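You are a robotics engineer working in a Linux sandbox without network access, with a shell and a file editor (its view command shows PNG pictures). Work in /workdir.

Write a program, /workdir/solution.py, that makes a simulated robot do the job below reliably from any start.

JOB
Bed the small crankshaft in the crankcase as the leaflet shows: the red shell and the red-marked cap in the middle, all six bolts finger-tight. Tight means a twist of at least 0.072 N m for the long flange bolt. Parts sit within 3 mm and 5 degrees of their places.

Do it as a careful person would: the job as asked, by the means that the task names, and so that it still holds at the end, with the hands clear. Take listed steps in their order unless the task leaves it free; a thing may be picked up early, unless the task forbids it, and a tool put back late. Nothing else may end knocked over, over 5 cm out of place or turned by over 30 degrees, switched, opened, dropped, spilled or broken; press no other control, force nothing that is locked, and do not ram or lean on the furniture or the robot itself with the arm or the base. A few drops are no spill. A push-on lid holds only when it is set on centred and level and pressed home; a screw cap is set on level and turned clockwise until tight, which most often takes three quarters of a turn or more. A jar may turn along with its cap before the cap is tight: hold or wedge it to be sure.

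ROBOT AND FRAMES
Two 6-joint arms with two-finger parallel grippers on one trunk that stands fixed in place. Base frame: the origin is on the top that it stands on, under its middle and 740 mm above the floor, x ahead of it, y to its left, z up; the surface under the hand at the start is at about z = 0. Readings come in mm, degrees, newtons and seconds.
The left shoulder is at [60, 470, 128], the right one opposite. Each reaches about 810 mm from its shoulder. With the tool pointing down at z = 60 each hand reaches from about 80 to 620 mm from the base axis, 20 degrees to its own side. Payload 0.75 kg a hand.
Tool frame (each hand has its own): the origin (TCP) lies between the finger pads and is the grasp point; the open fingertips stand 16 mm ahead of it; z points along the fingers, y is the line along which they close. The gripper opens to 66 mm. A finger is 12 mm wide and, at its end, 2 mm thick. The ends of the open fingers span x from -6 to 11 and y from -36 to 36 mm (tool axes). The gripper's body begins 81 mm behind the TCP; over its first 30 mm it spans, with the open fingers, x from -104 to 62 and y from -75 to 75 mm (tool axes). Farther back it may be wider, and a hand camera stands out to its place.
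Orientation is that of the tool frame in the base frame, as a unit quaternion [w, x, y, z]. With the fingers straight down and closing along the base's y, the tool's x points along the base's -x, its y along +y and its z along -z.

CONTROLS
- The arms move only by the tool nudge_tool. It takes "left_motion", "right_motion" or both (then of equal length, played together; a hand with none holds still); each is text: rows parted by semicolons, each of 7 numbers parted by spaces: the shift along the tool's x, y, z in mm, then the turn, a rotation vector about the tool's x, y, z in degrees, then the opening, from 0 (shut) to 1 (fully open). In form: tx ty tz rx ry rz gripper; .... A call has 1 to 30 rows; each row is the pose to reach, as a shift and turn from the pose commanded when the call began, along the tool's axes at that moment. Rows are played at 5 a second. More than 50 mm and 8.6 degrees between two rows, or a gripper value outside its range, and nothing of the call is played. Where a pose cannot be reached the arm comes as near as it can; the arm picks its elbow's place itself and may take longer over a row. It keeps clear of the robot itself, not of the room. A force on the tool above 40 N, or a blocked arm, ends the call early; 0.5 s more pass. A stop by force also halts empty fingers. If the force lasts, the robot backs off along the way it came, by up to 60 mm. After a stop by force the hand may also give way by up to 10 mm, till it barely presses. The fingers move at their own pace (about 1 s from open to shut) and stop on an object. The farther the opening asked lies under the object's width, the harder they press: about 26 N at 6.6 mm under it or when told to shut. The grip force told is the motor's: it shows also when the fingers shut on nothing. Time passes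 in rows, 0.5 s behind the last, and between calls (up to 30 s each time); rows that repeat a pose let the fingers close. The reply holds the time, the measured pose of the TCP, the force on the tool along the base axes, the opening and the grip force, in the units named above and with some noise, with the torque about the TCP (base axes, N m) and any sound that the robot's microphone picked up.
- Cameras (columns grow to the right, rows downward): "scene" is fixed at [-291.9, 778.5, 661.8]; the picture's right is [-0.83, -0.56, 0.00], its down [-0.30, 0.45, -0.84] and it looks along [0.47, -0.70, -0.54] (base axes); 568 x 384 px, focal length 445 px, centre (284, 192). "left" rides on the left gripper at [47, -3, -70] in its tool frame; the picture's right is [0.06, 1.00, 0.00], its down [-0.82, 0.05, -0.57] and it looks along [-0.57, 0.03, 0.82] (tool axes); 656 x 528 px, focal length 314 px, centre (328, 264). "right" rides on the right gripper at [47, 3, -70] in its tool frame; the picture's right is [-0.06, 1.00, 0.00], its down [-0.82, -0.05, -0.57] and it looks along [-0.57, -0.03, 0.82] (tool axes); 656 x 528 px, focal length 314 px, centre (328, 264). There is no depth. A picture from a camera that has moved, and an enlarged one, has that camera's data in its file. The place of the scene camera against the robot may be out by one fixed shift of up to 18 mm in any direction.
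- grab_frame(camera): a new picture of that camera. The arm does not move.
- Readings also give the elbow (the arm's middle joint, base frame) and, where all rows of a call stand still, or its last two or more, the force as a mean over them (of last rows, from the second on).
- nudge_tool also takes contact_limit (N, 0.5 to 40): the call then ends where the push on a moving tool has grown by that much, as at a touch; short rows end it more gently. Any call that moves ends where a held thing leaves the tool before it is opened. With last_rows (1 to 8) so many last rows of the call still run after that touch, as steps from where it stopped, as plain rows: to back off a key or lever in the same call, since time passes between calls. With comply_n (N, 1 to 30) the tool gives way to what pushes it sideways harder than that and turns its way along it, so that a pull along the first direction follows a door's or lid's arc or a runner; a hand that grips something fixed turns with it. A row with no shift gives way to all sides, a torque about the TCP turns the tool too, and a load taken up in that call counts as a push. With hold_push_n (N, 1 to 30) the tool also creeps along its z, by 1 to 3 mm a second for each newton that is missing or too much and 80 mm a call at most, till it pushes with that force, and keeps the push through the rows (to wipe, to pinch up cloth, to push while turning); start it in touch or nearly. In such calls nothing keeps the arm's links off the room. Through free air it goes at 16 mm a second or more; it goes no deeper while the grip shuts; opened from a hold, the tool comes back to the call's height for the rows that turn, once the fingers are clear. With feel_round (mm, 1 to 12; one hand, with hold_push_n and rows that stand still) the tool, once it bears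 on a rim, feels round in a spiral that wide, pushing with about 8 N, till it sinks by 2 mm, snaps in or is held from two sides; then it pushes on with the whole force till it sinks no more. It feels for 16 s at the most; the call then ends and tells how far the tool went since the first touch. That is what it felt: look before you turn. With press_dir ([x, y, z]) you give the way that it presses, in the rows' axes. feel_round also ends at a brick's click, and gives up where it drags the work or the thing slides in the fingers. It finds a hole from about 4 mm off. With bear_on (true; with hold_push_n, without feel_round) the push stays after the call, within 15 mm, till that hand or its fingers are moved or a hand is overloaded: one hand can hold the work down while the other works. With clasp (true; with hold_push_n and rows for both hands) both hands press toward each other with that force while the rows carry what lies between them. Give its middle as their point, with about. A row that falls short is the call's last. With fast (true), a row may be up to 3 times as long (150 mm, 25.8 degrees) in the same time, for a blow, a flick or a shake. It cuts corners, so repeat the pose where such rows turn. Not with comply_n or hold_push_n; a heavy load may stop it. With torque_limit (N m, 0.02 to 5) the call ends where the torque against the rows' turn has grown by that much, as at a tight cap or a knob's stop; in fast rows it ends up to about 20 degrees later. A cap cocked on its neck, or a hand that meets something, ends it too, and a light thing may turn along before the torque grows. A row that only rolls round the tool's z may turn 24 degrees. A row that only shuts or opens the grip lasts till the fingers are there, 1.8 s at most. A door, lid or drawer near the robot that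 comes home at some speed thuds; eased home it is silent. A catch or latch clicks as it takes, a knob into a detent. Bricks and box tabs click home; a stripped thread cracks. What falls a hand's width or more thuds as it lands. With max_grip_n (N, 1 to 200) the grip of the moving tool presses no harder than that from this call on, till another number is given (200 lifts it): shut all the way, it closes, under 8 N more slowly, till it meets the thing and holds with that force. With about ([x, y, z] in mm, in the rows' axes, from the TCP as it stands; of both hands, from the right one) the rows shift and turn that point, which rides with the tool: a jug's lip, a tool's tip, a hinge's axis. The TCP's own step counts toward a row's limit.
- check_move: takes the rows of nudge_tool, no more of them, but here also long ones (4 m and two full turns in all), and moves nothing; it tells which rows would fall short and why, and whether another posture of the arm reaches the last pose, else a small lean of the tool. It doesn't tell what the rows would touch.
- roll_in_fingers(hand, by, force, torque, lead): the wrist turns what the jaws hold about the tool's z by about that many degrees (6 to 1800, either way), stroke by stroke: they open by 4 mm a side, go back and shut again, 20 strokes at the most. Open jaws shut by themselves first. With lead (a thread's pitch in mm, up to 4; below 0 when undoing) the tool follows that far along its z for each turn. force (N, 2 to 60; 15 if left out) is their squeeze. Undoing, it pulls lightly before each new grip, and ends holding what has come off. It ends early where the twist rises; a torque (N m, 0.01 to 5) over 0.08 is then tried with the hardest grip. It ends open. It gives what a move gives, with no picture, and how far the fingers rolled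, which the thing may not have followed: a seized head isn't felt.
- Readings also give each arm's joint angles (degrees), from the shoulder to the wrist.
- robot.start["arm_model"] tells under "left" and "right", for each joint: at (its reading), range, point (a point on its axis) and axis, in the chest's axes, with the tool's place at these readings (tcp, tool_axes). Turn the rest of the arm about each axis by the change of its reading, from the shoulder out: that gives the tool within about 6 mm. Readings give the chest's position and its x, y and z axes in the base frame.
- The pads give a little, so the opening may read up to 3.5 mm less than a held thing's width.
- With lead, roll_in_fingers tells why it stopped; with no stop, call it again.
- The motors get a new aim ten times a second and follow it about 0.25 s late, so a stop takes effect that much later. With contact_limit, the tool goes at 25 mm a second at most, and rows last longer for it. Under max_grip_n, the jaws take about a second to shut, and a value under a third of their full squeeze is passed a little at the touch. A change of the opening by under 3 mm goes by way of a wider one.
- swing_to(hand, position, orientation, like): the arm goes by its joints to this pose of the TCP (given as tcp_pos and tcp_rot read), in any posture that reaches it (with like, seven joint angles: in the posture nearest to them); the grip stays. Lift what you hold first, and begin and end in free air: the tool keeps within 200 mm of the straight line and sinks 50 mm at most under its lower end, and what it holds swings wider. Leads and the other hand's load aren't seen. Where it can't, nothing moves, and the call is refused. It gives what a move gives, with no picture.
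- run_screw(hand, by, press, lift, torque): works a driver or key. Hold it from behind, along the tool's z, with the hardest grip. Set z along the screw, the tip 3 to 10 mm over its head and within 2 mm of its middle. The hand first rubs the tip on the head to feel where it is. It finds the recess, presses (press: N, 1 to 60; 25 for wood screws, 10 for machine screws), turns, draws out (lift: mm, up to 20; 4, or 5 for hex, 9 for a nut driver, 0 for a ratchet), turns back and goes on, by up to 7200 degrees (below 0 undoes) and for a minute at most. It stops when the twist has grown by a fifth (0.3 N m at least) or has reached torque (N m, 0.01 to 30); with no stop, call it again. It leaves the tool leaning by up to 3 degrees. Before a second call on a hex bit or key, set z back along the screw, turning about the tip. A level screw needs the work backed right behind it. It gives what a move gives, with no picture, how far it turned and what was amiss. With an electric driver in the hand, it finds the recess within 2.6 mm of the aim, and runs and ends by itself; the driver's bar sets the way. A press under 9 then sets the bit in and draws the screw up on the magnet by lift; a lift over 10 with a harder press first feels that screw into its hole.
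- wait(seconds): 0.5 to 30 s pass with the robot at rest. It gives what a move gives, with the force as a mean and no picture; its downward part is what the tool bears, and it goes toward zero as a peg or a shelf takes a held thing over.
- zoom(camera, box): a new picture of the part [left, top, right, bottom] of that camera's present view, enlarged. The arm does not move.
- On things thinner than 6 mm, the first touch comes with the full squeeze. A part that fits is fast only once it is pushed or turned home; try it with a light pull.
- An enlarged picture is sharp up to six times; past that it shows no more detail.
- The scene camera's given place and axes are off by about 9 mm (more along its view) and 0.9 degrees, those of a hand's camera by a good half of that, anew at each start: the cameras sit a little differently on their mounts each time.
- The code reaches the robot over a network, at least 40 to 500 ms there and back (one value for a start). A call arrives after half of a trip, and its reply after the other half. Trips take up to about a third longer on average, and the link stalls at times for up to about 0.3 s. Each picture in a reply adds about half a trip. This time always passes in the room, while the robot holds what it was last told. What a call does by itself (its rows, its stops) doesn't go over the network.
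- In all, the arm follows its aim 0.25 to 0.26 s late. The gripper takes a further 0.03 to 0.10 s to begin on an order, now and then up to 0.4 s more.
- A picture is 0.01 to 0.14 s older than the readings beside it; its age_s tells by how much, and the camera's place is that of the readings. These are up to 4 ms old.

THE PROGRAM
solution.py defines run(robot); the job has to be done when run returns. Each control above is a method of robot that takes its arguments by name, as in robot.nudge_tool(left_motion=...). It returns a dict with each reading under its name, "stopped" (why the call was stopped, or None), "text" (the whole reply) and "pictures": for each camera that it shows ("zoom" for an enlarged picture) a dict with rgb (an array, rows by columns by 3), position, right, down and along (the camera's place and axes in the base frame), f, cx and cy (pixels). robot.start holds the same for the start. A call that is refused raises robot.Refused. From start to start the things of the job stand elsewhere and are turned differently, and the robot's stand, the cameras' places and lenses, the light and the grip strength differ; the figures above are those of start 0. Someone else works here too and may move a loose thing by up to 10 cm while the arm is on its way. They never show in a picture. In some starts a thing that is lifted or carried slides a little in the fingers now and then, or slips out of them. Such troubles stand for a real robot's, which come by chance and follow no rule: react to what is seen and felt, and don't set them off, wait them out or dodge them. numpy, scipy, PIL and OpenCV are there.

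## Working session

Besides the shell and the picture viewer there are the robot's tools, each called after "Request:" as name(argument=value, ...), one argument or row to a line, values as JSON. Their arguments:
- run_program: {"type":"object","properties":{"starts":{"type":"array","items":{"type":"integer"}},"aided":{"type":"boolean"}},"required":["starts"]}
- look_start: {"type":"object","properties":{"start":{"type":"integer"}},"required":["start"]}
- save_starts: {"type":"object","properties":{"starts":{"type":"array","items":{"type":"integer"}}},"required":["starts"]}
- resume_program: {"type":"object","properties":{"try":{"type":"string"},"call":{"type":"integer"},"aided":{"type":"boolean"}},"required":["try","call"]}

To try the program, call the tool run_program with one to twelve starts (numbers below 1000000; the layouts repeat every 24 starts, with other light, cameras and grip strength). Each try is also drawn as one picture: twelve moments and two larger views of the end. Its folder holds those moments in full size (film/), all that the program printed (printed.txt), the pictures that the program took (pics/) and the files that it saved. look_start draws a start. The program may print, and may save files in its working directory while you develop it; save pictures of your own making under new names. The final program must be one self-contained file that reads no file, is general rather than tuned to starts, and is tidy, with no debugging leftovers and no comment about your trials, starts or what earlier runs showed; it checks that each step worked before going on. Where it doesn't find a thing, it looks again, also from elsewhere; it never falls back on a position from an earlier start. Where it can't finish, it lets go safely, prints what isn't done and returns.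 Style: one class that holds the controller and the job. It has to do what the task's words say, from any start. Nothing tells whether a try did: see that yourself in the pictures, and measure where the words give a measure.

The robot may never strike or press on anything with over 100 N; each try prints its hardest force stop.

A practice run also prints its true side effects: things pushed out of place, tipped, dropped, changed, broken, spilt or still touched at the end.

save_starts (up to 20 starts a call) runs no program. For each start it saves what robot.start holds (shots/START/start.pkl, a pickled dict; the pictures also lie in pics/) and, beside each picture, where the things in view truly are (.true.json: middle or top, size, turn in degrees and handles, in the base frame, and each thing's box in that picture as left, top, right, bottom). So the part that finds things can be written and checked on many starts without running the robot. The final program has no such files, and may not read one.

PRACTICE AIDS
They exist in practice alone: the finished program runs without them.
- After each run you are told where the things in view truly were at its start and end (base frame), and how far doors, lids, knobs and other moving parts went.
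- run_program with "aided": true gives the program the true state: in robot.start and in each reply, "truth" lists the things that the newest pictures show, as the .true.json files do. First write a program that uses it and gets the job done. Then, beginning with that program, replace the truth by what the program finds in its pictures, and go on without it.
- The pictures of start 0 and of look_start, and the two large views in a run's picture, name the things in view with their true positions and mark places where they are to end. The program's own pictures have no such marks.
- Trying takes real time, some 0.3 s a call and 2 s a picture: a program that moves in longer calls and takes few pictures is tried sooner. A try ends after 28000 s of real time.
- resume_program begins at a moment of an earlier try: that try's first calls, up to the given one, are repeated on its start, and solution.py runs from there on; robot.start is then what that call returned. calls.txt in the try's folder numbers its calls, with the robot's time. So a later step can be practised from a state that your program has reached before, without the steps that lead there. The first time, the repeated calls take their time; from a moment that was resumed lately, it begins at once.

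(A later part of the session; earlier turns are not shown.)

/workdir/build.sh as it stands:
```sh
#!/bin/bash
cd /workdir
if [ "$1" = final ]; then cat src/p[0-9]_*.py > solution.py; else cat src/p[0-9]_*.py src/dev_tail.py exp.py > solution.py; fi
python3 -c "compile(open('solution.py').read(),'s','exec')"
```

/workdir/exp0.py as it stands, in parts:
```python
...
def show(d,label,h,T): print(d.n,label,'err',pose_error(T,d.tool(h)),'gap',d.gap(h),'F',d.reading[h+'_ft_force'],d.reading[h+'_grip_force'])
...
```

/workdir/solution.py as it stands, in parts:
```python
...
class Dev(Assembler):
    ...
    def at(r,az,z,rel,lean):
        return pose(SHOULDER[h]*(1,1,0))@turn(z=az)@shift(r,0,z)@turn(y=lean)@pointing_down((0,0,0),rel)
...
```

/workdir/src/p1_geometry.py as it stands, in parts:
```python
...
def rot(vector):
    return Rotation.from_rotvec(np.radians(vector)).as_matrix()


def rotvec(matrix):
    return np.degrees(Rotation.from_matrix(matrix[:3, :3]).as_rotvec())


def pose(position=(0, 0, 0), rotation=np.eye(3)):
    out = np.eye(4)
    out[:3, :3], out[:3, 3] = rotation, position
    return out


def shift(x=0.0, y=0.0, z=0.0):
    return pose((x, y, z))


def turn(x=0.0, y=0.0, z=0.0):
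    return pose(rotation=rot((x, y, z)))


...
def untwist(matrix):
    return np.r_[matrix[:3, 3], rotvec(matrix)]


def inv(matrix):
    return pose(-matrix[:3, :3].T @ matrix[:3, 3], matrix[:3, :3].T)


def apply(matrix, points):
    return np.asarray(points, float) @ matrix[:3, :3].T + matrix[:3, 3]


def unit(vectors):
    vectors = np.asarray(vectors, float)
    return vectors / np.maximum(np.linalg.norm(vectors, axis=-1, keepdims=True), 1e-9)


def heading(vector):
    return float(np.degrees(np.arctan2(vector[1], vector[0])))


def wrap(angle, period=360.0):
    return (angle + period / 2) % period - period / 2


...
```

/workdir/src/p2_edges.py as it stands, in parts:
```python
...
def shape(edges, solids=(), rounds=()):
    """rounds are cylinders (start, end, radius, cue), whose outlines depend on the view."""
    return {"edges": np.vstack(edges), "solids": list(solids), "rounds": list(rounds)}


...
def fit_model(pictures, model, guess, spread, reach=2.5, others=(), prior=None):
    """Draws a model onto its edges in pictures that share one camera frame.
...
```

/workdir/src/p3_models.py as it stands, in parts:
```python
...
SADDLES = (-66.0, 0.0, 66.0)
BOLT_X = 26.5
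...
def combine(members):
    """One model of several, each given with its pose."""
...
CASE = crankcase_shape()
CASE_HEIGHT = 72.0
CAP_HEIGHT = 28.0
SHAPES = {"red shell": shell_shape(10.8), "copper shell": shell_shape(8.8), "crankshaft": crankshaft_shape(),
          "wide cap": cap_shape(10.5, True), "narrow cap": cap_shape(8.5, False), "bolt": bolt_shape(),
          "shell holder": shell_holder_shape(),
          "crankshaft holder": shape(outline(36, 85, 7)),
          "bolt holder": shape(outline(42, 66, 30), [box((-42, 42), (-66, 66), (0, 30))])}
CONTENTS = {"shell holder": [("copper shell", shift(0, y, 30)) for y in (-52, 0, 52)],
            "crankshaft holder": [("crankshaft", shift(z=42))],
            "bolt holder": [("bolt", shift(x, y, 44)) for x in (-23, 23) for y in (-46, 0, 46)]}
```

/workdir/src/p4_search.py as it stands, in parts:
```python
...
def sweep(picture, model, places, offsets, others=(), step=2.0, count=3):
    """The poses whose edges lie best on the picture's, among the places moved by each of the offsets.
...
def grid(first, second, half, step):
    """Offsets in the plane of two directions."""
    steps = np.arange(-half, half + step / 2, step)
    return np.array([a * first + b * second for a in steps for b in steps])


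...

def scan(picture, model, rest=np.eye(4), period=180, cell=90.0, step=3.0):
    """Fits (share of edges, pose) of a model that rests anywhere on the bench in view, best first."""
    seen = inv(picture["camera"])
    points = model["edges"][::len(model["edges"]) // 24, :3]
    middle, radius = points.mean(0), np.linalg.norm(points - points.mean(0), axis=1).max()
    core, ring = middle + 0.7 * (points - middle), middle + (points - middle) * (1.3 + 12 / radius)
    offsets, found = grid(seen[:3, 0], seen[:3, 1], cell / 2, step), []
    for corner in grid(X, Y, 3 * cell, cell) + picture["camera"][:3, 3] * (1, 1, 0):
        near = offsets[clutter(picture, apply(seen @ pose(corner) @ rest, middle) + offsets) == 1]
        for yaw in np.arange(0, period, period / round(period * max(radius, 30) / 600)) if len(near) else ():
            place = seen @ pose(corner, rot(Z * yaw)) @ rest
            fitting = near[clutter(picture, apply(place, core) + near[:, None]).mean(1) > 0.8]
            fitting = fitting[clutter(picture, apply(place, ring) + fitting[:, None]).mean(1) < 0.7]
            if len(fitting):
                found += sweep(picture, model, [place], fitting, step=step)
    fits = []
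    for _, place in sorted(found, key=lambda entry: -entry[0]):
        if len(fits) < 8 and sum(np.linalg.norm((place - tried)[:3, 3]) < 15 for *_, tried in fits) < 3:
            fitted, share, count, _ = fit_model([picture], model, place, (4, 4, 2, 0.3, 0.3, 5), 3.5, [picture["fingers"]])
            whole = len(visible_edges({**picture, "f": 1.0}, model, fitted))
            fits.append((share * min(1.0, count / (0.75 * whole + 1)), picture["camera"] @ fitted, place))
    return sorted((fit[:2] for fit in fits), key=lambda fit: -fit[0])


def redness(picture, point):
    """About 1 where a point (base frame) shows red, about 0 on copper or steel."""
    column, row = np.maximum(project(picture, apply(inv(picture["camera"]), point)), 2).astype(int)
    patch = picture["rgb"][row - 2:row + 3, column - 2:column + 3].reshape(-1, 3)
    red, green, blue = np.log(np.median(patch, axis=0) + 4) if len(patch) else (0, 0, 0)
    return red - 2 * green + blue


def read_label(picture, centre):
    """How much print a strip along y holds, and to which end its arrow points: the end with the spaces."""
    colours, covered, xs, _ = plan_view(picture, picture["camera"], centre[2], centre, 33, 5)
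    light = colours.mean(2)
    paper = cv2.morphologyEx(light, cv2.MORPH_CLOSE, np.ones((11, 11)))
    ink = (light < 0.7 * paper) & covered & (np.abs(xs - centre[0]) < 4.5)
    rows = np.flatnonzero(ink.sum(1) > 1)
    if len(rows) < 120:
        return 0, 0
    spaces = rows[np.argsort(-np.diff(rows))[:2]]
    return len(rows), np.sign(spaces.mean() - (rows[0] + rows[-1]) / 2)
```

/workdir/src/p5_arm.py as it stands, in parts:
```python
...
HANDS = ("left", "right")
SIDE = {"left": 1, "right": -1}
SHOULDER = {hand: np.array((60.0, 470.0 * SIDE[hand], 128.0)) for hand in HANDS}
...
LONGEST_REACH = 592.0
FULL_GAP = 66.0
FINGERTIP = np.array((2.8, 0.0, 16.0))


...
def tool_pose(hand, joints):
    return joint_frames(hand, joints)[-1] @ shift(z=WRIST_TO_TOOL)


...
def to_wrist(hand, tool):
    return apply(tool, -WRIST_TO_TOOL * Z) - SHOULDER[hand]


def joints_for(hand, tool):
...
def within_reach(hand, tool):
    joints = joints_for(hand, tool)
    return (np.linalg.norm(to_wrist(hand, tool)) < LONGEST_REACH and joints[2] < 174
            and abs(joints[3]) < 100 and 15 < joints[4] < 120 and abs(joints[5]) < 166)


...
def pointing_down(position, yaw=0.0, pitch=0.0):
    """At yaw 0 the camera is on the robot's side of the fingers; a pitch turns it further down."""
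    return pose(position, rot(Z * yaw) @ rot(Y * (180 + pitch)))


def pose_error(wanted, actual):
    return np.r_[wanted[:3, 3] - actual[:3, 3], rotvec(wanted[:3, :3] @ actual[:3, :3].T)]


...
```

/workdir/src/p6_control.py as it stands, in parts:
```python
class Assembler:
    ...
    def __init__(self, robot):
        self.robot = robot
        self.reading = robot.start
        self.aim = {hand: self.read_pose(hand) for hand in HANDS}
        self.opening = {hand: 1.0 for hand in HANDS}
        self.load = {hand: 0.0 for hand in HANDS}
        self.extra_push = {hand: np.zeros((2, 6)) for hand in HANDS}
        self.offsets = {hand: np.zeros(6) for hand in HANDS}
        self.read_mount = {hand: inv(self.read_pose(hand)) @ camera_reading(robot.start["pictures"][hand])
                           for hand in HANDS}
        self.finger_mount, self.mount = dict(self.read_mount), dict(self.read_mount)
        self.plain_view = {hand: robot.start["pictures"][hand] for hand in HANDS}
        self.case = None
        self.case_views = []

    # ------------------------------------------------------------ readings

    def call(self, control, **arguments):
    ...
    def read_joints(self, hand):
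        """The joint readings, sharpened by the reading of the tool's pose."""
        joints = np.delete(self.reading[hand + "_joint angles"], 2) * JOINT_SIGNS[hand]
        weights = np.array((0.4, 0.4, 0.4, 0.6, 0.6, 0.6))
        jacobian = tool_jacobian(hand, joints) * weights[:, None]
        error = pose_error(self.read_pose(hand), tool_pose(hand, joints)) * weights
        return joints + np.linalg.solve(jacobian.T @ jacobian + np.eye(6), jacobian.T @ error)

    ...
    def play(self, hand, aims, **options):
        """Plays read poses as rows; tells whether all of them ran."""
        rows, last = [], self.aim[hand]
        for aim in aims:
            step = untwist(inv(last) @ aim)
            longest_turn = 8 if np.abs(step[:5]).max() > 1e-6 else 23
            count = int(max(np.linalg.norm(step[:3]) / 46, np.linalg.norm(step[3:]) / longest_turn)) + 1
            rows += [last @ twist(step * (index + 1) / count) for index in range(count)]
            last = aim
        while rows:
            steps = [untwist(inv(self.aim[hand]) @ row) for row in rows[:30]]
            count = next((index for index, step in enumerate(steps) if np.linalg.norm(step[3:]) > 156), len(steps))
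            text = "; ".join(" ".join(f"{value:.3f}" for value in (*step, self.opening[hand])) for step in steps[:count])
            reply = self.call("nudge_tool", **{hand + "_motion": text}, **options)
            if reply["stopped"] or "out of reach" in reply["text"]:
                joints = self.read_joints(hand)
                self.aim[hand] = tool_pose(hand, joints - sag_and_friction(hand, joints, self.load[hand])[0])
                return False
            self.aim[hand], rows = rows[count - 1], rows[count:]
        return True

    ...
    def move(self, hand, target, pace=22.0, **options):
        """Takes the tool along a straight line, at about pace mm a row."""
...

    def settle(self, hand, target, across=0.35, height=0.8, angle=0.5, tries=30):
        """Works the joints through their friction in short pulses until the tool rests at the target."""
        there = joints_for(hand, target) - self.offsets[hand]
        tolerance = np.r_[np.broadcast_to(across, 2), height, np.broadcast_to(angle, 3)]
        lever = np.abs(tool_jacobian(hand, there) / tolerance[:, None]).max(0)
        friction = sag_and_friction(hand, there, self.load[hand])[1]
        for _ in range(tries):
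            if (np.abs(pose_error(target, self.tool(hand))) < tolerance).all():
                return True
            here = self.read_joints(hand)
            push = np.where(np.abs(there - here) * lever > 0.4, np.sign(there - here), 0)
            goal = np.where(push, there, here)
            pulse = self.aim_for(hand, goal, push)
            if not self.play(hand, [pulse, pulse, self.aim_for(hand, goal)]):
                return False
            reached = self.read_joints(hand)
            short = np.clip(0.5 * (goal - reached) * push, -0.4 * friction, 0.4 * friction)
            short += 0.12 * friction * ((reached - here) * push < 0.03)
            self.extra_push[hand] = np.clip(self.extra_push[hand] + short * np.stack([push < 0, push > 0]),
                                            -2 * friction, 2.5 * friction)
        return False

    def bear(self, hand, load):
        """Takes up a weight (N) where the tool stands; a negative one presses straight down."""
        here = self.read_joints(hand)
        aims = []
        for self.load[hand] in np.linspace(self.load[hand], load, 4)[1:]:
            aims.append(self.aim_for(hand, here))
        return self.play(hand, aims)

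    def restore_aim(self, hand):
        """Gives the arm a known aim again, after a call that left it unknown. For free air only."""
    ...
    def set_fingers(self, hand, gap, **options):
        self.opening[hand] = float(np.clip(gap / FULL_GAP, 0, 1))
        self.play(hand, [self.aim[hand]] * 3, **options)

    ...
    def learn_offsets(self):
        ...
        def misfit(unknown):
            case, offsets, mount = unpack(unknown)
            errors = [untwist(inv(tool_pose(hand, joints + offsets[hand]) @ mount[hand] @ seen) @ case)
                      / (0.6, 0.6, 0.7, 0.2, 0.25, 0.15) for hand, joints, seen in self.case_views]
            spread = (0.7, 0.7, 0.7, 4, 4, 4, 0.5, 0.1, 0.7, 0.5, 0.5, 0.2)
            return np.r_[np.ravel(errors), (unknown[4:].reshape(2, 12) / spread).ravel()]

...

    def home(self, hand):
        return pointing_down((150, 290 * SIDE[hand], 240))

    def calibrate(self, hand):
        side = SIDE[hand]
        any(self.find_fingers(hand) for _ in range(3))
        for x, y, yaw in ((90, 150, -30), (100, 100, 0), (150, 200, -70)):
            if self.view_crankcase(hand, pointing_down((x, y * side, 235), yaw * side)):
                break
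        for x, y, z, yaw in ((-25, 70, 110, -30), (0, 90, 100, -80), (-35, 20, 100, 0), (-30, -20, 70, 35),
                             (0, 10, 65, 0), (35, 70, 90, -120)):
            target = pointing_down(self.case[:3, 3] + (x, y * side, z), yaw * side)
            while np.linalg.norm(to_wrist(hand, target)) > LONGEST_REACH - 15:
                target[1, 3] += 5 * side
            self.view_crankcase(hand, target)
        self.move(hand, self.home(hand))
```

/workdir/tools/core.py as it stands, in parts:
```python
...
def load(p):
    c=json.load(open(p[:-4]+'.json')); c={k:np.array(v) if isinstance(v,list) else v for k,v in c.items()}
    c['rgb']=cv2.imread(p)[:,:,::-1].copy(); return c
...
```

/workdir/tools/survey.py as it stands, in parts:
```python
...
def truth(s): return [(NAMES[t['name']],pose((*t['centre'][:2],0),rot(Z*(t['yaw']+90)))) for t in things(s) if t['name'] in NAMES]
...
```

View /workdir/view/a.png

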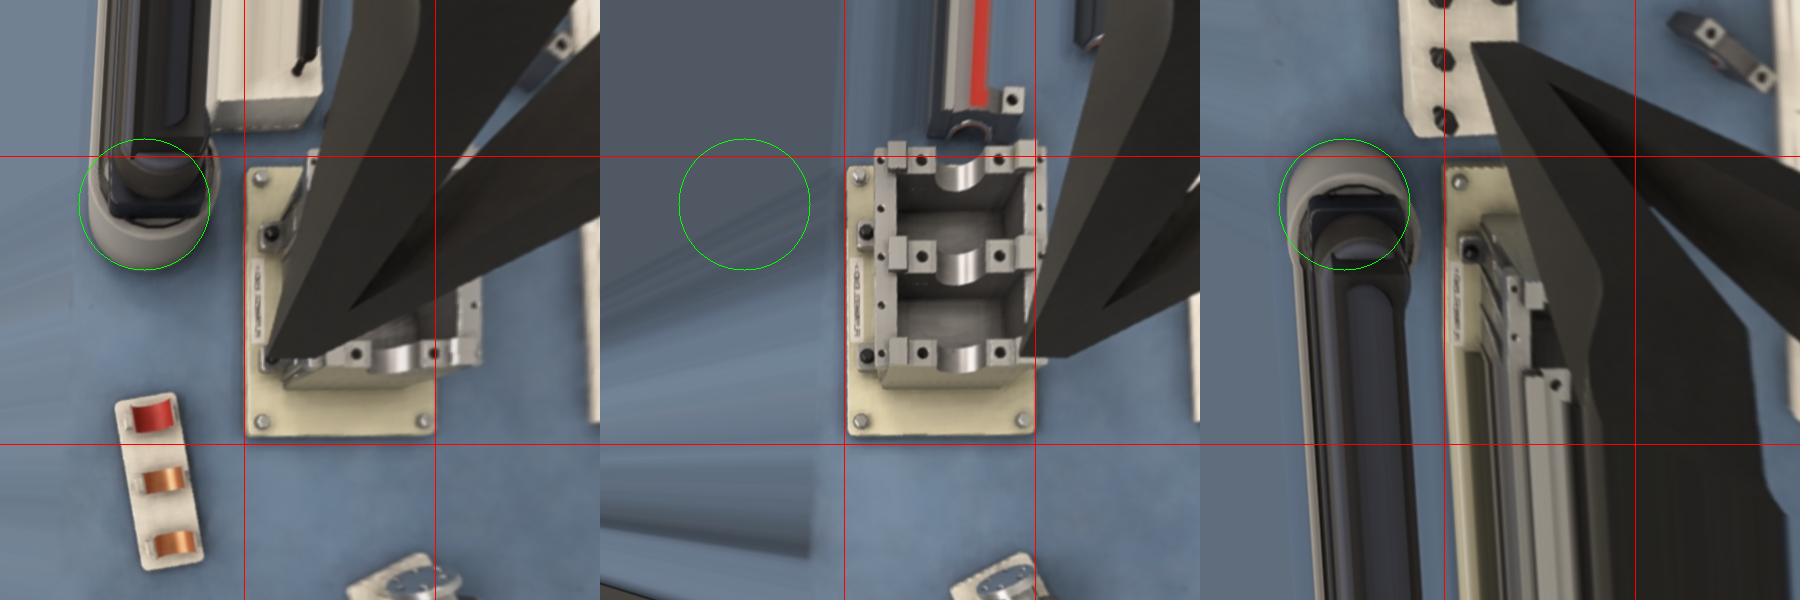

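```bash
cd /workdir && python3 - <<'E'
s=open('src/p3_models.py').read()
s+='''FOOTPRINTS = {"crankcase": (80, 113), "mast": (50, 50), "shell holder": (26, 72), "crankshaft holder": (36, 104),
              "bolt holder": (42, 66), "wide cap": (36, 11), "narrow cap": (36, 9)}
ON_THE_BENCH = ("shell holder", "bolt holder", "wide cap", "narrow cap", "narrow cap", "crankshaft holder")

# Where the fingertips take each part and how wide it reads there, its weight (N), the turn after which it
# looks the same, the room that the fingers get round it and how far above its seat it is looked at.
HANDLING = {kind: dict(zip(("tips", "width", "weight", "period", "room", "hover"), row)) for kind, *row in (
    ("red shell", (0, 0, -17.5), 21.0, 0.0, 180, 14, 28),
    ("copper shell", (0, 0, -17.5), 16.8, 0.0, 180, 14, 28),
    ("crankshaft", (0, 0, 10), 41.0, 13.0, 360, 12, 45),
    ("wide cap", (0, 0, 23.5), 21.4, 2.2, 180, 6, 38),
    ("narrow cap", (0, 0, 23.5), 17.2, 1.8, 180, 6, 38),
    ("bolt", (-2.8, 0, 4), 12.0, 0.0, 60, 11, 39))}
BOLT_PROUD = 8.0
BOLT_PITCH = 1.25
'''
open('src/p3_models.py','w').write(s)

s=open('src/p5_arm.py').read()
s=s.replace('''def pose_error(''','''def gripping(tips, yaw=0.0):
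    """The tool's pose, pointing down, with its fingertips at this point."""
    return pointing_down(tips, yaw) @ pose(-FINGERTIP)


def upright(place):
    return pose(place[:3, 3], rot(Z * heading(place[:3, 0])))


def at_height(place, height):
    return shift(z=height - place[2, 3]) @ place


def leaned(hand, tool):
    """The pose, leant about the fingertips just enough for the arm to reach it."""
    tips = apply(tool, FINGERTIP)
    axis = unit(np.cross(Z, SHOULDER[hand] - tips))
    options = (pose(tips, rot(axis * angle)) @ pose(-tips) @ tool for angle in np.arange(0, 40, 0.25))
    return next((option for option in options if np.linalg.norm(to_wrist(hand, option)) < LONGEST_REACH), tool)


def pose_error(''')
s=s.replace("FULL_GAP = 66.0\n","FULL_GAP = 66.0\nTRAVEL_HEIGHT = 192.0\n")
open('src/p5_arm.py','w').write(s)

s=open('src/p6_control.py').read()
s=s.replace('''        self.case_views = []

''','''        self.case_views = []
        self.things = []

''',1)
s=s.replace('''            return np.r_[np.ravel(errors), (unknown[4:].reshape(2, 12) / spread).ravel()]''','''            return np.r_[np.ravel(errors), (unknown[4:].reshape(2, 12) / spread).ravel(), (unknown[2] - CASE_HEIGHT) / 0.3]''')
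s=s.replace('''    def settle(self''','''    def travel(self, hand, target):
        """Goes up, across and down to the target, with the other hand out of the way."""
        other = HANDS[hand == "left"]
        if self.tool(other)[1, 3] * SIDE[other] < 270:
            self.park(other)
        here = self.tool(hand)
        stops = [target]
        if np.linalg.norm((target - here)[:2, 3]) > 8 or np.linalg.norm(pose_error(target, here)[3:]) > 15:
            stops = [at_height(stop, TRAVEL_HEIGHT) for stop in (here, target) if stop[2, 3] < TRAVEL_HEIGHT - 5] + stops
        return all(self.move(hand, leaned(hand, stop)) for stop in stops)

    def park(self, hand):
        here = self.tool(hand)
        if here[2, 3] < TRAVEL_HEIGHT - 5:
            self.move(hand, leaned(hand, at_height(here, TRAVEL_HEIGHT)))
        self.move(hand, pointing_down((150, 300 * SIDE[hand], 240)))

    def clear(self, hand, target):
        """Whether the arm gets down to this pose without meeting the robot, by its readings and in truth."""
        if not within_reach(hand, target):
            return False
        here, there = self.read_joints(hand), joints_for(hand, target)
        path = [at_height(tool_pose(hand, here + share * (there - here)), 215) for share in (0.33, 0.67, 1)]
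        rows = [np.zeros(6)]
        for stop in [leaned(hand, stop) for stop in path] + [target, tool_pose(hand, there - self.offsets[hand])]:
            row = untwist(inv(self.aim[hand]) @ stop)
            other_way = row[3:] - 360 * unit(row[3:])
            row[3:] = min(row[3:], other_way, key=lambda vector: np.linalg.norm(vector - rows[-1][3:]))
            rows.append(row)
        return "fall short" not in self.call("check_move", **{hand + "_motion": as_rows(rows[1:], 1)})["text"]

    def settle(self''',1)
s=s.replace('''            text = "; ".join(" ".join(f"{value:.3f}" for value in (*step, self.opening[hand])) for step in steps[:count])
            reply = self.call("nudge_tool", **{hand + "_motion": text}, **options)''','''            reply = self.call("nudge_tool", **{hand + "_motion": as_rows(steps[:count], self.opening[hand])}, **options)''')
s=s.replace('''    def home(self, hand):
        return pointing_down((150, 290 * SIDE[hand], 240))

''','')
s=s.replace("        self.move(hand, self.home(hand))\n","        self.park(hand)\n")
open('src/p6_control.py','w').write(s)
s=open('src/p5_arm.py').read()
s+='''

def as_rows(steps, opening):
    return "; ".join(" ".join(f"{value:.3f}" for value in (*step, opening)) for step in steps)
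'''
open('src/p5_arm.py','w').write(s)
s=open('src/p4_search.py').read()
s=s.replace("def scan(picture, model, rest=np.eye(4), period=180, cell=90.0, step=3.0):","def scan(picture, model, period, rest=np.eye(4), cell=90.0):")
s=s.replace("    offsets, found = grid(","    step = max(3.0, radius / 22)\n    offsets, found = grid(")
s=s.replace("period / round(period * max(radius, 30) / 600)","period / round(period * max(radius, 30) / step / 200)")
open('src/p4_search.py','w').write(s)
E
cat > src/p7_handling.py <<'E'

    def read_flywheel_end(self):
        """Turns the crankcase's frame so that the label's arrow points along -y; tells whether it was read."""
        for hand in sorted(HANDS, key=lambda hand: -SIDE[hand] * self.case[1, 3]):
            for side in (-1, 1):
                label = apply(self.case, (70.5 * side, 0, -62))
                self.travel(hand, pointing_down((label[0] + 15 * side, label[1] + 100 * SIDE[hand], 240), -90 * SIDE[hand]))
                arrow = read_label(self.look(hand, label + grid(X, Y, 60, 120)), label)
                if arrow > 0:
                    self.case = self.case @ turn(z=180)
                    self.case_views = [(by, joints, seen @ turn(z=180)) for by, joints, seen in self.case_views]
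                if arrow:
                    return True
        return False

    # ------------------------------------------------------------ knowing where things are
    # A thing has a kind, a place and may be "in" a holder or the crankcase, at its "slot" there, or "held".

    def contents(self, thing):
        return [part for part in self.things if part["in"] is thing]

    def set_place(self, thing, place):
        thing["place"] = place
        for part in self.contents(thing):
            part["place"] = place @ part["slot"]

    def add_thing(self, kind, place, holder=None, slot=None):
        self.things.append({"kind": kind, "place": place, "in": holder, "slot": slot, "held": None})
        return self.things[-1]

    def model_of(self, thing):
        return combine([(SHAPES[thing["kind"]], np.eye(4))]
                       + [(SHAPES[part["kind"]], part["slot"]) for part in self.contents(thing)])

    def occluders(self, picture, skip=()):
        """The fingers and the things nearby, as they hide others in this picture."""
        seen = inv(picture["camera"])
        return [picture["fingers"]] + [
            (SHAPES[thing["kind"]], seen @ thing["place"]) for thing in self.things
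            if all(thing is not other for other in skip) and np.linalg.norm((seen @ thing["place"])[:3, 3]) < 330]

    def fit(self, picture, model, guess, spread, reach, others):
        """Fits a model near a guess in the base frame; gives its pose and the share of edges found."""
        place, share, count, _ = fit_model([picture], model, inv(picture["camera"]) @ guess, spread, reach, others)
        return picture["camera"] @ place, share if count > 25 else 0.0

    def fit_case(self, picture):
        """The crankcase's pose as the hand that took this picture must reckon with it."""
        place, share = self.fit(picture, CASE, self.case, (3, 3, 1, 0.4, 0.4, 0.5), 2.5,
                                self.occluders(picture, [self.crankcase]))
        return place if share > 0.5 else self.case

    def fit_standing(self, picture, thing, half, yaws, height):
        """Searches round the place of a thing that stands level, its height known to about so many mm."""
        model, seen = self.model_of(thing), inv(picture["camera"])
        others = self.occluders(picture, [thing] + self.contents(thing))
        places = [seen @ upright(thing["place"]) @ turn(z=yaw) for yaw in yaws]
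        found = sweep(picture, model, places, grid(seen[:3, 0], seen[:3, 1], half, 1.5), others, 1.5)
        fits = [self.fit(picture, model, picture["camera"] @ place, (3, 3, height, 0.1, 0.1, 4), 2.0, others)
                for _, place in found]
        return max(fits, key=lambda fit: fit[1], default=(thing["place"], 0.0))

    def fit_held(self, picture, part):
        """The pose in the tool's frame of the part in the fingers, where it may have slid or swung."""
        model, seen = SHAPES[part["kind"]], inv(self.mount[picture["hand"]])
        others = [picture["fingers"]]
        unmoved = fit_model([picture], model, seen @ part["held"], (1, 0.1, 0.1, 0.1, 0.3, 0.3), 1.0, others)
        places = [seen @ pose(FINGERTIP) @ turn(y=angle) @ pose(-FINGERTIP) @ part["held"]
                  for angle in (0, -3, 3, -6, 6, -10, 10)]
        found = sweep(picture, model, places, grid(seen[:3, 0], seen[:3, 2], 5, 1.0), others, 1.0)
        fits = [fit_model([picture], model, place, (2, 0.3, 2, 0.5, 3, 0.5), 1.5, others) for _, place in found]
        place, share = max([unmoved] + fits, key=lambda fit: fit[1] + 0.08 * (fit is unmoved))[:2]
        return inv(seen) @ place, share

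    def spot(self, picture, thing):
        """Looks for a thing anywhere on the bench in this picture and notes its place; tells whether it shows."""
        others = [other["place"] for other in self.things if other is not thing and other["place"] is not None
                  and other["kind"] in FOOTPRINTS]
        for share, place in scan(picture, self.model_of(thing), 180 if "cap" in thing["kind"] else 360):
            marked = redness(picture, apply(place, CAP_HEIGHT * Z)) > 0.5
            if (share > 0.56 and all(np.linalg.norm((place - other)[:2, 3]) > 15 for other in others)
                    and ("cap" not in thing["kind"] or marked == (thing["kind"] == "wide cap"))):
                self.set_place(thing, upright(place))
                return True
        return False

    def survey(self, things):
        """Looks over the bench till these things are found; gives those that were not."""
        for thing in things:
            thing["place"] = None
        rounds = (((0, 250), (130, 250), (260, 250)), ((260, 140), (140, 130), (-60, 230), (230, 380)))
        for stops, hand in itertools.product(rounds, HANDS):
            for x, y in stops:
                if things:
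                    self.travel(hand, pointing_down((x, y * SIDE[hand], 290)))
                    picture = self.look(hand, [(x + ahead, y * SIDE[hand] + aside, 0)
                                               for ahead in (-57, 153) for aside in (-190, 190)])
                    things = [thing for thing in things if not self.spot(picture, thing)]
        return things

    def locate(self, hand, thing, tool):
        """Looks from above the tool's pose at a thing on the bench; tells whether it is still about there."""
        self.travel(hand, at_height(tool, TRAVEL_HEIGHT))
        corners = grid(FOOTPRINTS[thing["kind"]][0] * X, FOOTPRINTS[thing["kind"]][1] * Y, 1.3, 2.6)
        picture = self.look(hand, apply(thing["place"], np.vstack([corners, corners + 45 * Z])))
        place, share = self.fit_standing(picture, thing, 12, (-6, -3, 0, 3, 6), 1.5)
        if share > 0.55:
            self.set_place(thing, upright(place))
            if thing["kind"] == "shell holder":
                for shell in self.contents(thing):
                    red = redness(picture, apply(shell["place"], -15.2 * Z)) > 0.55
                    shell["kind"] = "red shell" if red else "copper shell"
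            return True
        if not self.spot(self.look(hand), thing) and self.survey([thing]):
            raise RuntimeError(f"the {thing['kind']} was not found")
        return False

    # ------------------------------------------------------------ taking parts

    def grasps(self, hand, part):
        """The tool's poses in which it can take the part, the handiest first."""
        spec = HANDLING[part["kind"]]
        options = [upright(part["place"]) @ gripping((0, 0, 0), yaw) @ inv(gripping((0, 0, 0))) @ gripping(spec["tips"])
                   for yaw in np.arange(0, 360, min(spec["period"], 180))]
        return sorted((tool for tool in options if within_reach(hand, tool)), key=lambda tool: tool[0, 0])

    def is_free(self, thing, place):
        """Whether a thing could stand here without touching another."""
        half_x, half_y = FOOTPRINTS[thing["kind"]]
        points = apply(place, grid(half_x * X, half_y * Y, 1, 0.1))
        others = [(other["kind"], other["place"]) for other in self.things
                  if other is not thing and other["in"] is None and other["kind"] in FOOTPRINTS]
        return all((np.abs(apply(inv(where), points)[:, :2]) > np.add(FOOTPRINTS[kind], 6)).any(1).all()
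                   for kind, where in others + [("mast", np.eye(4))])

    def handles(self, hand, thing):
        """Poses of the tool, and openings, in which it can slide a thing over the bench."""
        outward = unit((thing["place"][:3, 3] - SHOULDER[hand]) * (1, 1, 0))
        if thing["kind"] == "shell holder":
            return [(thing["place"] @ gripping((0, 0, 12), yaw), 56) for yaw in (-90, 90)]
        if thing["kind"] == "bolt holder":
            bolt = max(self.contents(thing), key=lambda bolt: bolt["place"][:3, 3] @ outward)
            return [(tool, 26) for tool in self.grasps(hand, bolt)]
        out = np.sign(outward @ thing["place"][:3, :2])
        return [(thing["place"] @ gripping((along * out[0], aside * out[1], 6), yaw - skew * out[0] * out[1]), FULL_GAP)
                for along, aside, skew in ((0, 0, 0), (22, 0, 0), (22, 18, 0), (28, 18, -20), (28, 14, -40))
                for yaw in (0, 180)]

    def slide(self, hand, thing, step):
        """Slides a thing over the bench by a step; tells whether it could be taken hold of."""
        for tool, gap in self.handles(hand, thing):
            if self.clear(hand, tool) and self.clear(hand, pose(step) @ tool):
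                self.travel(hand, shift(z=45) @ tool)
                self.set_fingers(hand, gap)
                self.sink(hand, tool, 30, 1.0)
                self.move(hand, tool, 6)
                self.set_fingers(hand, 0)
                self.move(hand, pose(step) @ tool, 4)
                self.set_fingers(hand, gap)
                self.move(hand, pose(step + 50 * Z) @ tool, 8)
                self.set_fingers(hand, FULL_GAP)
                self.set_place(thing, pose(step) @ thing["place"])
                thing["slid"] = thing.get("slid", 0) + step
                return True
        return False

    def make_room(self, hand, part):
        """Slides a part, or its holder, away from the arm's own base till the fingers can get at it."""
        thing = part["in"] or part
        outward = heading(part["place"][:3, 3] - SHOULDER[hand])
        for length, swerve in itertools.product((15, 25, 35, 45, 60), (0, 15, -15, 30, -30, 45, -45)):
            step = rot(Z * (outward + swerve)) @ X
            if (all(self.is_free(thing, pose(share * length * step) @ thing["place"]) for share in (0.5, 1))
                    and any(self.clear(hand, pose((length - 6) * step) @ tool) for tool in self.grasps(hand, part))):
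                return self.slide(hand, thing, length * step)
        return False

    def holds(self, hand, part):
        return abs(self.gap(hand) - HANDLING[part["kind"]]["width"]) < 2.5

    def sink(self, hand, target, height, across, angle=0.5, pace=4.0):
        """Goes to a height above the target and comes to rest exactly there."""
        target = leaned(hand, shift(z=height) @ target)
        return self.move(hand, target, pace) and self.settle(hand, target, across, 1.0, angle)

    def take(self, hand, part):
        """Takes a part from the bench, its holder or the crankcase and lifts it; tells whether it is held."""
        spec, seated = HANDLING[part["kind"]], part["in"] is self.crankcase
        self.set_fingers(hand, FULL_GAP)
        if not seated and not self.locate(hand, part["in"] or part, self.grasps(hand, part)[0]):
            return False
        tool = next((tool for tool in self.grasps(hand, part) if self.clear(hand, tool)), None)
        if tool is None:
            if seated or not self.make_room(hand, part):
                raise RuntimeError(f"the {part['kind']} lies where the fingers cannot get at it")
            return False
        self.travel(hand, shift(z=18 if part["kind"] == "bolt" else 45) @ tool)
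        picture = self.look(hand, apply(part["place"], grid(X, Y, 1, 2) * (100 if spec["weight"] > 5 else 50)))
        place, share = self.fit_standing(picture, part, 4, range(-30, 30, 10) if spec["period"] == 60 else (-3, 0, 3), 0.1)
        if share < 0.5:
            return False
        part["place"] = upright(place)
        tool = min(self.grasps(hand, part), key=lambda option: np.linalg.norm(pose_error(option, tool)[3:]))
        self.set_fingers(hand, spec["width"] + (spec["room"] if seated else 14))
        self.sink(hand, tool, 16, 0.6, 0.8, 8)
        self.move(hand, tool, 4)
        self.settle(hand, tool, 0.4, 0.5, 0.6)
        miss = inv(tool) @ self.tool(hand)
        held = turn(y=-rotvec(miss)[1]) @ shift(-miss[0, 3], 0, -miss[2, 3]) @ inv(tool) @ part["place"]
        self.set_fingers(hand, 0)
        if not self.holds(hand, part):
            self.let_go(hand, spec["width"] + spec["room"])
            return False
        part.update({"in": None, "slot": None, "held": held})
        self.bear(hand, spec["weight"])
        self.move(hand, leaned(hand, shift(z=42) @ tool), 5)
        return self.holds(hand, part)

    def let_go(self, hand, gap, rise=40):
        self.bear(hand, 0)
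        self.set_fingers(hand, gap)
        self.move(hand, leaned(hand, shift(z=rise) @ self.tool(hand)), 8)
        self.set_fingers(hand, FULL_GAP)

    # ------------------------------------------------------------ setting parts in

    def approach(self, hand, part, seat, held):
        """The seat, turned as the part allows, for which the tool stands handiest; None where it is out of reach."""
        spec = HANDLING[part["kind"]]
        for turned in sorted((seat @ turn(z=yaw) for yaw in range(0, 360, spec["period"])),
                             key=lambda turned: (self.case @ turned @ inv(held))[0, 0]):
            tool = self.case @ turned @ inv(held)
            if "shell" in part["kind"] or within_reach(hand, shift(z=spec["hover"] - 5) @ tool):
                return turned
        return None

    def sight(self, hand, part, seat):
        """Looks at the held part and the crankcase; gives the tool's pose that seats the part."""
        picture = self.look(hand)
        held, share = self.fit_held(picture, part)
        if share > 0.45:
            part["held"] = held
        part["place"] = picture["tool"] @ part["held"]
        return self.fit_case(picture) @ seat @ inv(part["held"])

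    def lay_shell(self, hand, part, seat, target):
        spec = HANDLING[part["kind"]]
        self.sink(hand, target, 10, 0.35, pace=6)
        self.move(hand, leaned(hand, shift(z=2) @ target), 3)
        self.set_fingers(hand, spec["width"] + 8)
        saddle = target @ part["held"]
        self.move(hand, leaned(hand, saddle @ inv(upright(saddle)) @ pose(saddle[:3, 3]) @ gripping(
            (0, 0, -20), heading(-target[:3, 0]))), 3)
        self.set_fingers(hand, 0)
        self.let_go(hand, spec["width"] + 10, 48)
        return True

    def lay_crankshaft(self, hand, part, seat, target):
        self.sink(hand, target, 31, (0.5, 0.4), 0.3)
        self.move(hand, shift(z=10) @ target, 4)
        target = self.sight(hand, part, seat)
        for height in (6, 3):
            self.sink(hand, target, height, (0.15, 0.8), (0.4, 0.6, 0.15), 3)
        self.move(hand, shift(z=-2) @ target, 2)
        self.let_go(hand, 52, 45)
        return True

    def lay_cap(self, hand, part, seat, target):
        self.sink(hand, target, 30, (0.6, 0.4), 0.4)
        self.sink(hand, target, 7, (0.4, 0.3), 0.4)
        self.sink(hand, target, 2, (0.5, 0.25), 0.4, 2)
        self.move(hand, shift(z=-1) @ target, 2)
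        self.bear(hand, -8)
        self.bear(hand, 0)
        self.settle(hand, at_height(target, self.tool(hand)[2, 3]), (0.8, 0.25), 1.5, 1.0, 6)
        self.let_go(hand, HANDLING[part["kind"]]["width"] + 6)
        return True

    def lay_bolt(self, hand, part, seat, target):
        self.sink(hand, target, 34, 0.3, 0.3)
        self.move(hand, shift(z=24) @ target, 3)
        if self.tool(hand)[2, 3] > target[2, 3] + 28:
            self.move(hand, leaned(hand, shift(z=39) @ target), 4)
            return False
        self.move(hand, shift(z=7) @ target, 4)
        self.settle(hand, shift(z=7) @ target, 0.4, 1.0, 0.4, 6)
        self.move(hand, shift(z=0.5) @ target, 2)
        self.let_go(hand, 23, 20)
        return True

    def set_in(self, hand, part, seat):
        """Carries the held part to a seat (crankcase's frame), lowers it in and lets go; tells whether it did."""
        lay = getattr(self, "lay_" + part["kind"].split()[-1])
        for _ in range(4):
            self.travel(hand, shift(z=HANDLING[part["kind"]]["hover"]) @ self.case @ seat @ inv(part["held"]))
            if not self.holds(hand, part):
                return False
            if lay(hand, part, seat, self.sight(hand, part, seat)):
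                part.update({"in": self.crankcase, "slot": seat, "held": None, "place": self.case @ seat})
                return True
        return False

    def inspect(self, hand, part):
        """Measures a part in the crankcase; gives its pose relative to its slot, or None where it does not show."""
        picture = self.look(hand)
        seat, others = self.fit_case(picture) @ part["slot"], self.occluders(picture, [part])
        family = part["kind"].split()[-1]
        spread, turns = {"shell": ((0.2, 1, 0.2, 0.3, 8, 0.3), [turn(y=angle) for angle in range(-20, 21, 10)]),
                         "crankshaft": ((0.5, 1, 0.5, 0.3, 8, 0.3), [turn(y=angle) for angle in range(-20, 21, 10)]),
                         "cap": ((1, 1, 0.2, 0.5, 1, 1), [shift(z=height) for height in (0, 2, 4)]),
                         "bolt": ((0.5, 0.5, 0.5, 0.2, 0.2, 8), [turn(z=angle) for angle in (-20, 0, 20)])}[family]
        place, share = max((self.fit(picture, SHAPES[part["kind"]], seat @ start, spread, 1.5, others) for start in turns),
                           key=lambda fit: fit[1])
        return inv(seat) @ place if share > 0.45 else None
E
cat > src/p8_job.py <<'E'

    def tighten(self, bolt):
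        """Turns a bolt in by half turns of the wrist till the fingers are forced apart on its head."""
        hand = min(HANDS, key=lambda hand: np.linalg.norm(bolt["place"][:3, 3] - SHOULDER[hand]))
        tips = HANDLING["bolt"]["tips"]
        self.set_fingers(hand, FULL_GAP)
        self.travel(hand, shift(z=20) @ pose(bolt["place"][:3, 3]) @ gripping(tips))
        picture = self.look(hand, apply(bolt["place"], grid(X, Y, 30, 60)))
        head = upright(self.fit_standing(picture, bolt, 2, range(-30, 30, 10), 0.1)[0])
        first = 90 - 15 * SIDE[hand]
        yaw = first + wrap(heading(head[:3, 0]) - first, 60)
        self.set_fingers(hand, 22)
        self.move(hand, shift(z=14) @ pose(head[:3, 3], rot(Z * yaw)) @ gripping(tips))
        turned = 0
        while turned < 3300:
            sunk = min(turned / 360 * BOLT_PITCH, BOLT_PROUD)
            target = shift(z=-sunk) @ pose(head[:3, 3], rot(Z * yaw)) @ gripping(tips)
            if not turned:
                self.move(hand, target, 4)
            self.settle(hand, target, 1.0 if turned else 0.5, 0.8, (0.5, 0.5, 2), 3 if turned else 12)
            self.set_fingers(hand, 0)
            step, stroke, tight = 180 if turned < 1600 else 20, 0, False
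            while stroke < 180 and not tight:
                self.play(hand, [self.aim[hand] @ turn(z=step * share) for share in (0.5, 1)])
                stroke += step
                tight = self.gap(hand) > 12.6 or abs(self.reading[hand + "_wrist_torque"][2]) > 0.24
            turned += stroke
            if tight:
                break
            self.opening[hand] = 22 / FULL_GAP
            self.play(hand, [self.aim[hand] @ turn(z=angle) for angle in (0, -90, -180)])
        self.let_go(hand, 24, 22)
        bolt["slot"] = shift(z=-BOLT_PROUD) @ bolt["slot"]
        bolt["place"] = self.case @ bolt["slot"]
        self.inspect(hand, bolt)
        return turned

    # ------------------------------------------------------------ the job

    def install(self, kind, seat, relay=None):
        """Brings a part of this kind to its seat, by way of the relay seat where it takes both arms."""
        loose = [part for part in self.things if part["kind"] == kind and part["in"] is not self.crankcase]
        part = min(loose, key=lambda part: min(np.linalg.norm(part["place"][:3, 3] - SHOULDER[hand]) for hand in HANDS))
        nominal = inv(gripping(HANDLING[kind]["tips"]))
        for _ in range(8):
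            hands = sorted((hand for hand in HANDS if self.grasps(hand, part)),
                           key=lambda hand: np.linalg.norm(part["place"][:3, 3] - SHOULDER[hand]))
            direct = [hand for hand in hands if self.approach(hand, part, seat, nominal) is not None]
            hand, goal = (direct[0], seat) if direct else (hands[0], relay)
            if not self.take(hand, part):
                if part["held"] is not None:
                    raise RuntimeError("dropped")
                continue
            if not self.set_in(hand, part, self.approach(hand, part, goal, part["held"])):
                raise RuntimeError("dropped")
            self.inspect(hand, part)
            if goal is seat:
                return part
        raise RuntimeError(f"the {kind} could not be set in")

    def prepare(self):
        for hand in HANDS:
            self.restore_aim(hand)
            self.move(hand, at_height(self.tool(hand), max(self.tool(hand)[2, 3], 240)))
            self.park(hand)
        for hand in HANDS:
            self.calibrate(hand)
        if not self.read_flywheel_end():
            raise RuntimeError("the label at the flywheel end was not found")
        self.crankcase = self.add_thing("crankcase", self.case)
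        standing = [self.add_thing(kind, None) for kind in ON_THE_BENCH]
        for holder in standing:
            for kind, slot in CONTENTS.get(holder["kind"], ()):
                self.add_thing(kind, None, holder, slot)
        missing = self.survey(standing)
        if missing:
            raise RuntimeError("not found: " + ", ".join(thing["kind"] for thing in missing))

    def seats(self):
        """The bearings' places along the crankcase, the one that both arms reach best coming last."""
        return sorted(SADDLES, key=lambda y: -abs(apply(self.case, y * Y)[1]))

    def fit_shells(self):
        holder = next(thing for thing in self.things if thing["kind"] == "shell holder")
        hand = HANDS[int(holder["place"][1, 3] < 0)]
        any(self.locate(hand, holder, pointing_down(holder["place"][:3, 3])) for _ in range(3))
        for y in sorted(SADDLES, key=abs):
            self.install("copper shell" if y else "red shell", shift(y=y))

    def fit_crankshaft(self):
        self.install("crankshaft", np.eye(4))

    def fit_caps(self):
        for y in self.seats():
            self.install("narrow cap" if y else "wide cap", shift(y=y), shift(y=self.seats()[-1]))

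    def fit_bolts(self):
        height = CAP_HEIGHT + BOLT_PROUD
        near = min((-BOLT_X, BOLT_X), key=lambda x: apply(self.case, x * X)[0])
        for y, x in itertools.product(self.seats(), (-near, near)):
            self.install("bolt", shift(x, y, height), shift(near, self.seats()[-1], height))

    def tighten_bolts(self):
        for bolt in [part for part in self.contents(self.crankcase) if part["kind"] == "bolt"]:
            self.tighten(bolt)
E
python3 - <<'E'
s=open('/workdir/src/p4_search.py').read()
s=s.replace('''"""How much print a strip along y holds, and to which end its arrow points: the end with the spaces."""''','''"""Which way along y the arrow of a label points (its spaces lie toward that end); 0 without a label."""''')
s=s.replace("        return 0, 0\n    spaces","        return 0\n    spaces").replace("return len(rows), np.sign(spaces","return np.sign(spaces")
open('/workdir/src/p4_search.py','w').write(s)
s=open('/workdir/src/p3_models.py').read()
s=s.replace('''SHAPES = {"red shell"''','''SHAPES = {"crankcase": CASE, "red shell"''')
open('/workdir/src/p3_models.py','w').write(s)
s=open('/workdir/src/p6_control.py').read()
s=s.replace("        self.things = []\n","        self.things = []\n        self.crankcase = None\n",1)
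open('/workdir/src/p6_control.py','w').write(s)
E
cat > src/dev_tail.py <<'E'


import pickle, sys, time, traceback, copy, glob
RESUME=None
def f(v): return '['+' '.join(f'{x:.1f}' for x in np.ravel(v))+']'
class Dev(Assembler):
    def __init__(self, robot):
        self.n=0; self.pics=[]; self.log=[]; self.marks={}; self.lines=[]; self.seen={}
        if RESUME:
            D=pickle.load(open(min(glob.glob(f'/workdir/runs/{RESUME[0]}*/dump.pkl'),key=len),'rb'))
            self.__dict__.update(D['marks'][RESUME[1]]); self.robot=robot; self.reading=robot.start
            assert self.n==RESUME[1]
        else: super().__init__(robot)
    def note(self,*a,loud=False):
        l=f"{self.n} t{self.reading['t']:.0f} "+' '.join(str(round(x,2)) if isinstance(x,float) else str(x) for x in a); self.lines.append(l)
        if loud: print(l)
    def call(self, control, **a):
        r=super().call(control,**a); self.n+=1
        self.log.append((self.n,control,a,{k:v for k,v in r.items() if k!='pictures'}))
        if 'left_tcp_pos' in r:
            extra=' '.join(l for l in r['text'].split('\n') if not l.startswith(('t: ','left_','right_','chest','truth')) and 'joints allow' not in l)
            if r.get('stopped') or extra: self.note(control,'>>',extra[:200],loud=True)
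        return r
    def look(self, hand, points=None):
        p=super().look(hand,points); p['n']=self.n; self.pics.append(p); return p
    def settle(self,hand,target,*a,**k):
        n=self.n; r=super().settle(hand,target,*a,**k)
        self.note('  settle',r,self.n-n,f(pose_error(target,self.tool(hand))),'z',float(target[2,3])); return r
    def fit_standing(self,p,t,*a):
        r=super().fit_standing(p,t,*a); self.note(' standing',t['kind'],r[1],f(untwist(inv(t['place'])@r[0])),'at',f(r[0][:3,3]),loud=r[1]<.56); return r
    def fit_held(self,p,t):
        r=super().fit_held(p,t); e=untwist(inv(t['held'])@r[0]); self.note(' held',t['kind'],r[1],f(e),loud=r[1]<.5 or abs(e).max()>1.5); return r
    def fit_case(self,p):
        r=super().fit_case(p); self.note(' case',f(untwist(inv(self.case)@r)),loud=r is self.case); return r
    def fit(self,*a):
        r=super().fit(*a); self.shares=getattr(self,'shares',[])[-9:]+[r[1]]; return r
    def inspect(self,h,t):
        self.shares=[]; r=super().inspect(h,t); self.note('INSPECT',t['kind'],f(t['slot'][:3,3]),max(self.shares[1:]),None if r is None else f(untwist(r))); return r
    def spot(self,p,t):
        r=super().spot(p,t)
        if r: self.note('spot',t['kind'],f(t['place'][:3,3]),round(heading(t['place'][:3,0])))
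        return r
    def take(self,h,t):
        self.note('TAKE',h,t['kind'],f(t['place'][:3,3])); r=super().take(h,t); self.note('taken',t['kind'],r,self.gap(h),loud=not r); return r
    def slide(self,h,t,s):
        r=super().slide(h,t,s); self.note('SLID',t['kind'],f(s),r,loud=True); return r
    def let_go(self,h,*a):
        self.note(' let go at',f(apply(inv(self.case)@self.tool(h),FINGERTIP)),'gap',self.gap(h),'F',self.reading[h+'_ft_force']); return super().let_go(h,*a)
    def install(self,*a):
        self.mark('install '+a[0]); return super().install(*a)
    def tighten(self,b):
        self.mark('tighten'); r=super().tighten(b); self.note('TIGHT',r); return r
    def state(self):
        s={k:v for k,v in self.__dict__.items() if k not in('robot','pics','log','plain_view','reading','marks','lines')}
        s['plain_view']={h:{'f':p['f'],'cx':p['cx'],'cy':p['cy'],'rgb':np.zeros((*p['rgb'].shape[:2],0))} for h,p in self.plain_view.items()}
        return copy.deepcopy(s)
    def mark(self,label=''): self.marks[self.n]=self.state(); self.note('MARK',label)
    def dump(self):
        pics=[{**{k:v for k,v in p.items() if k not in('rgb','tone','maps','clutter')},'png':cv2.imencode('.jpg',p['rgb'][:,:,::-1],[1,97])[1]} for p in self.pics]
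        pickle.dump(dict(pics=pics,log=self.log,state=self.state(),marks=self.marks),open('dump.pkl','wb'))
        open('notes.txt','w').write('\n'.join(self.lines)+'\n')
np.set_printoptions(suppress=True,linewidth=200,precision=2)
def run(robot):
    d=Dev(robot); t=time.time()
    try: experiment(d)
    except Exception: print(traceback.format_exc()[-700:])
    print('real',round(time.time()-t),'cpu',round(time.process_time())); d.dump()
E
cat > exp.py <<'E'
def experiment(d):
    for step in(d.prepare,d.fit_shells,d.fit_crankshaft,d.fit_caps,d.fit_bolts,d.tighten_bolts):
        d.mark(step.__name__); step()
    for h in HANDS: d.park(h)
E
./build.sh
```

```text
(no output)
```

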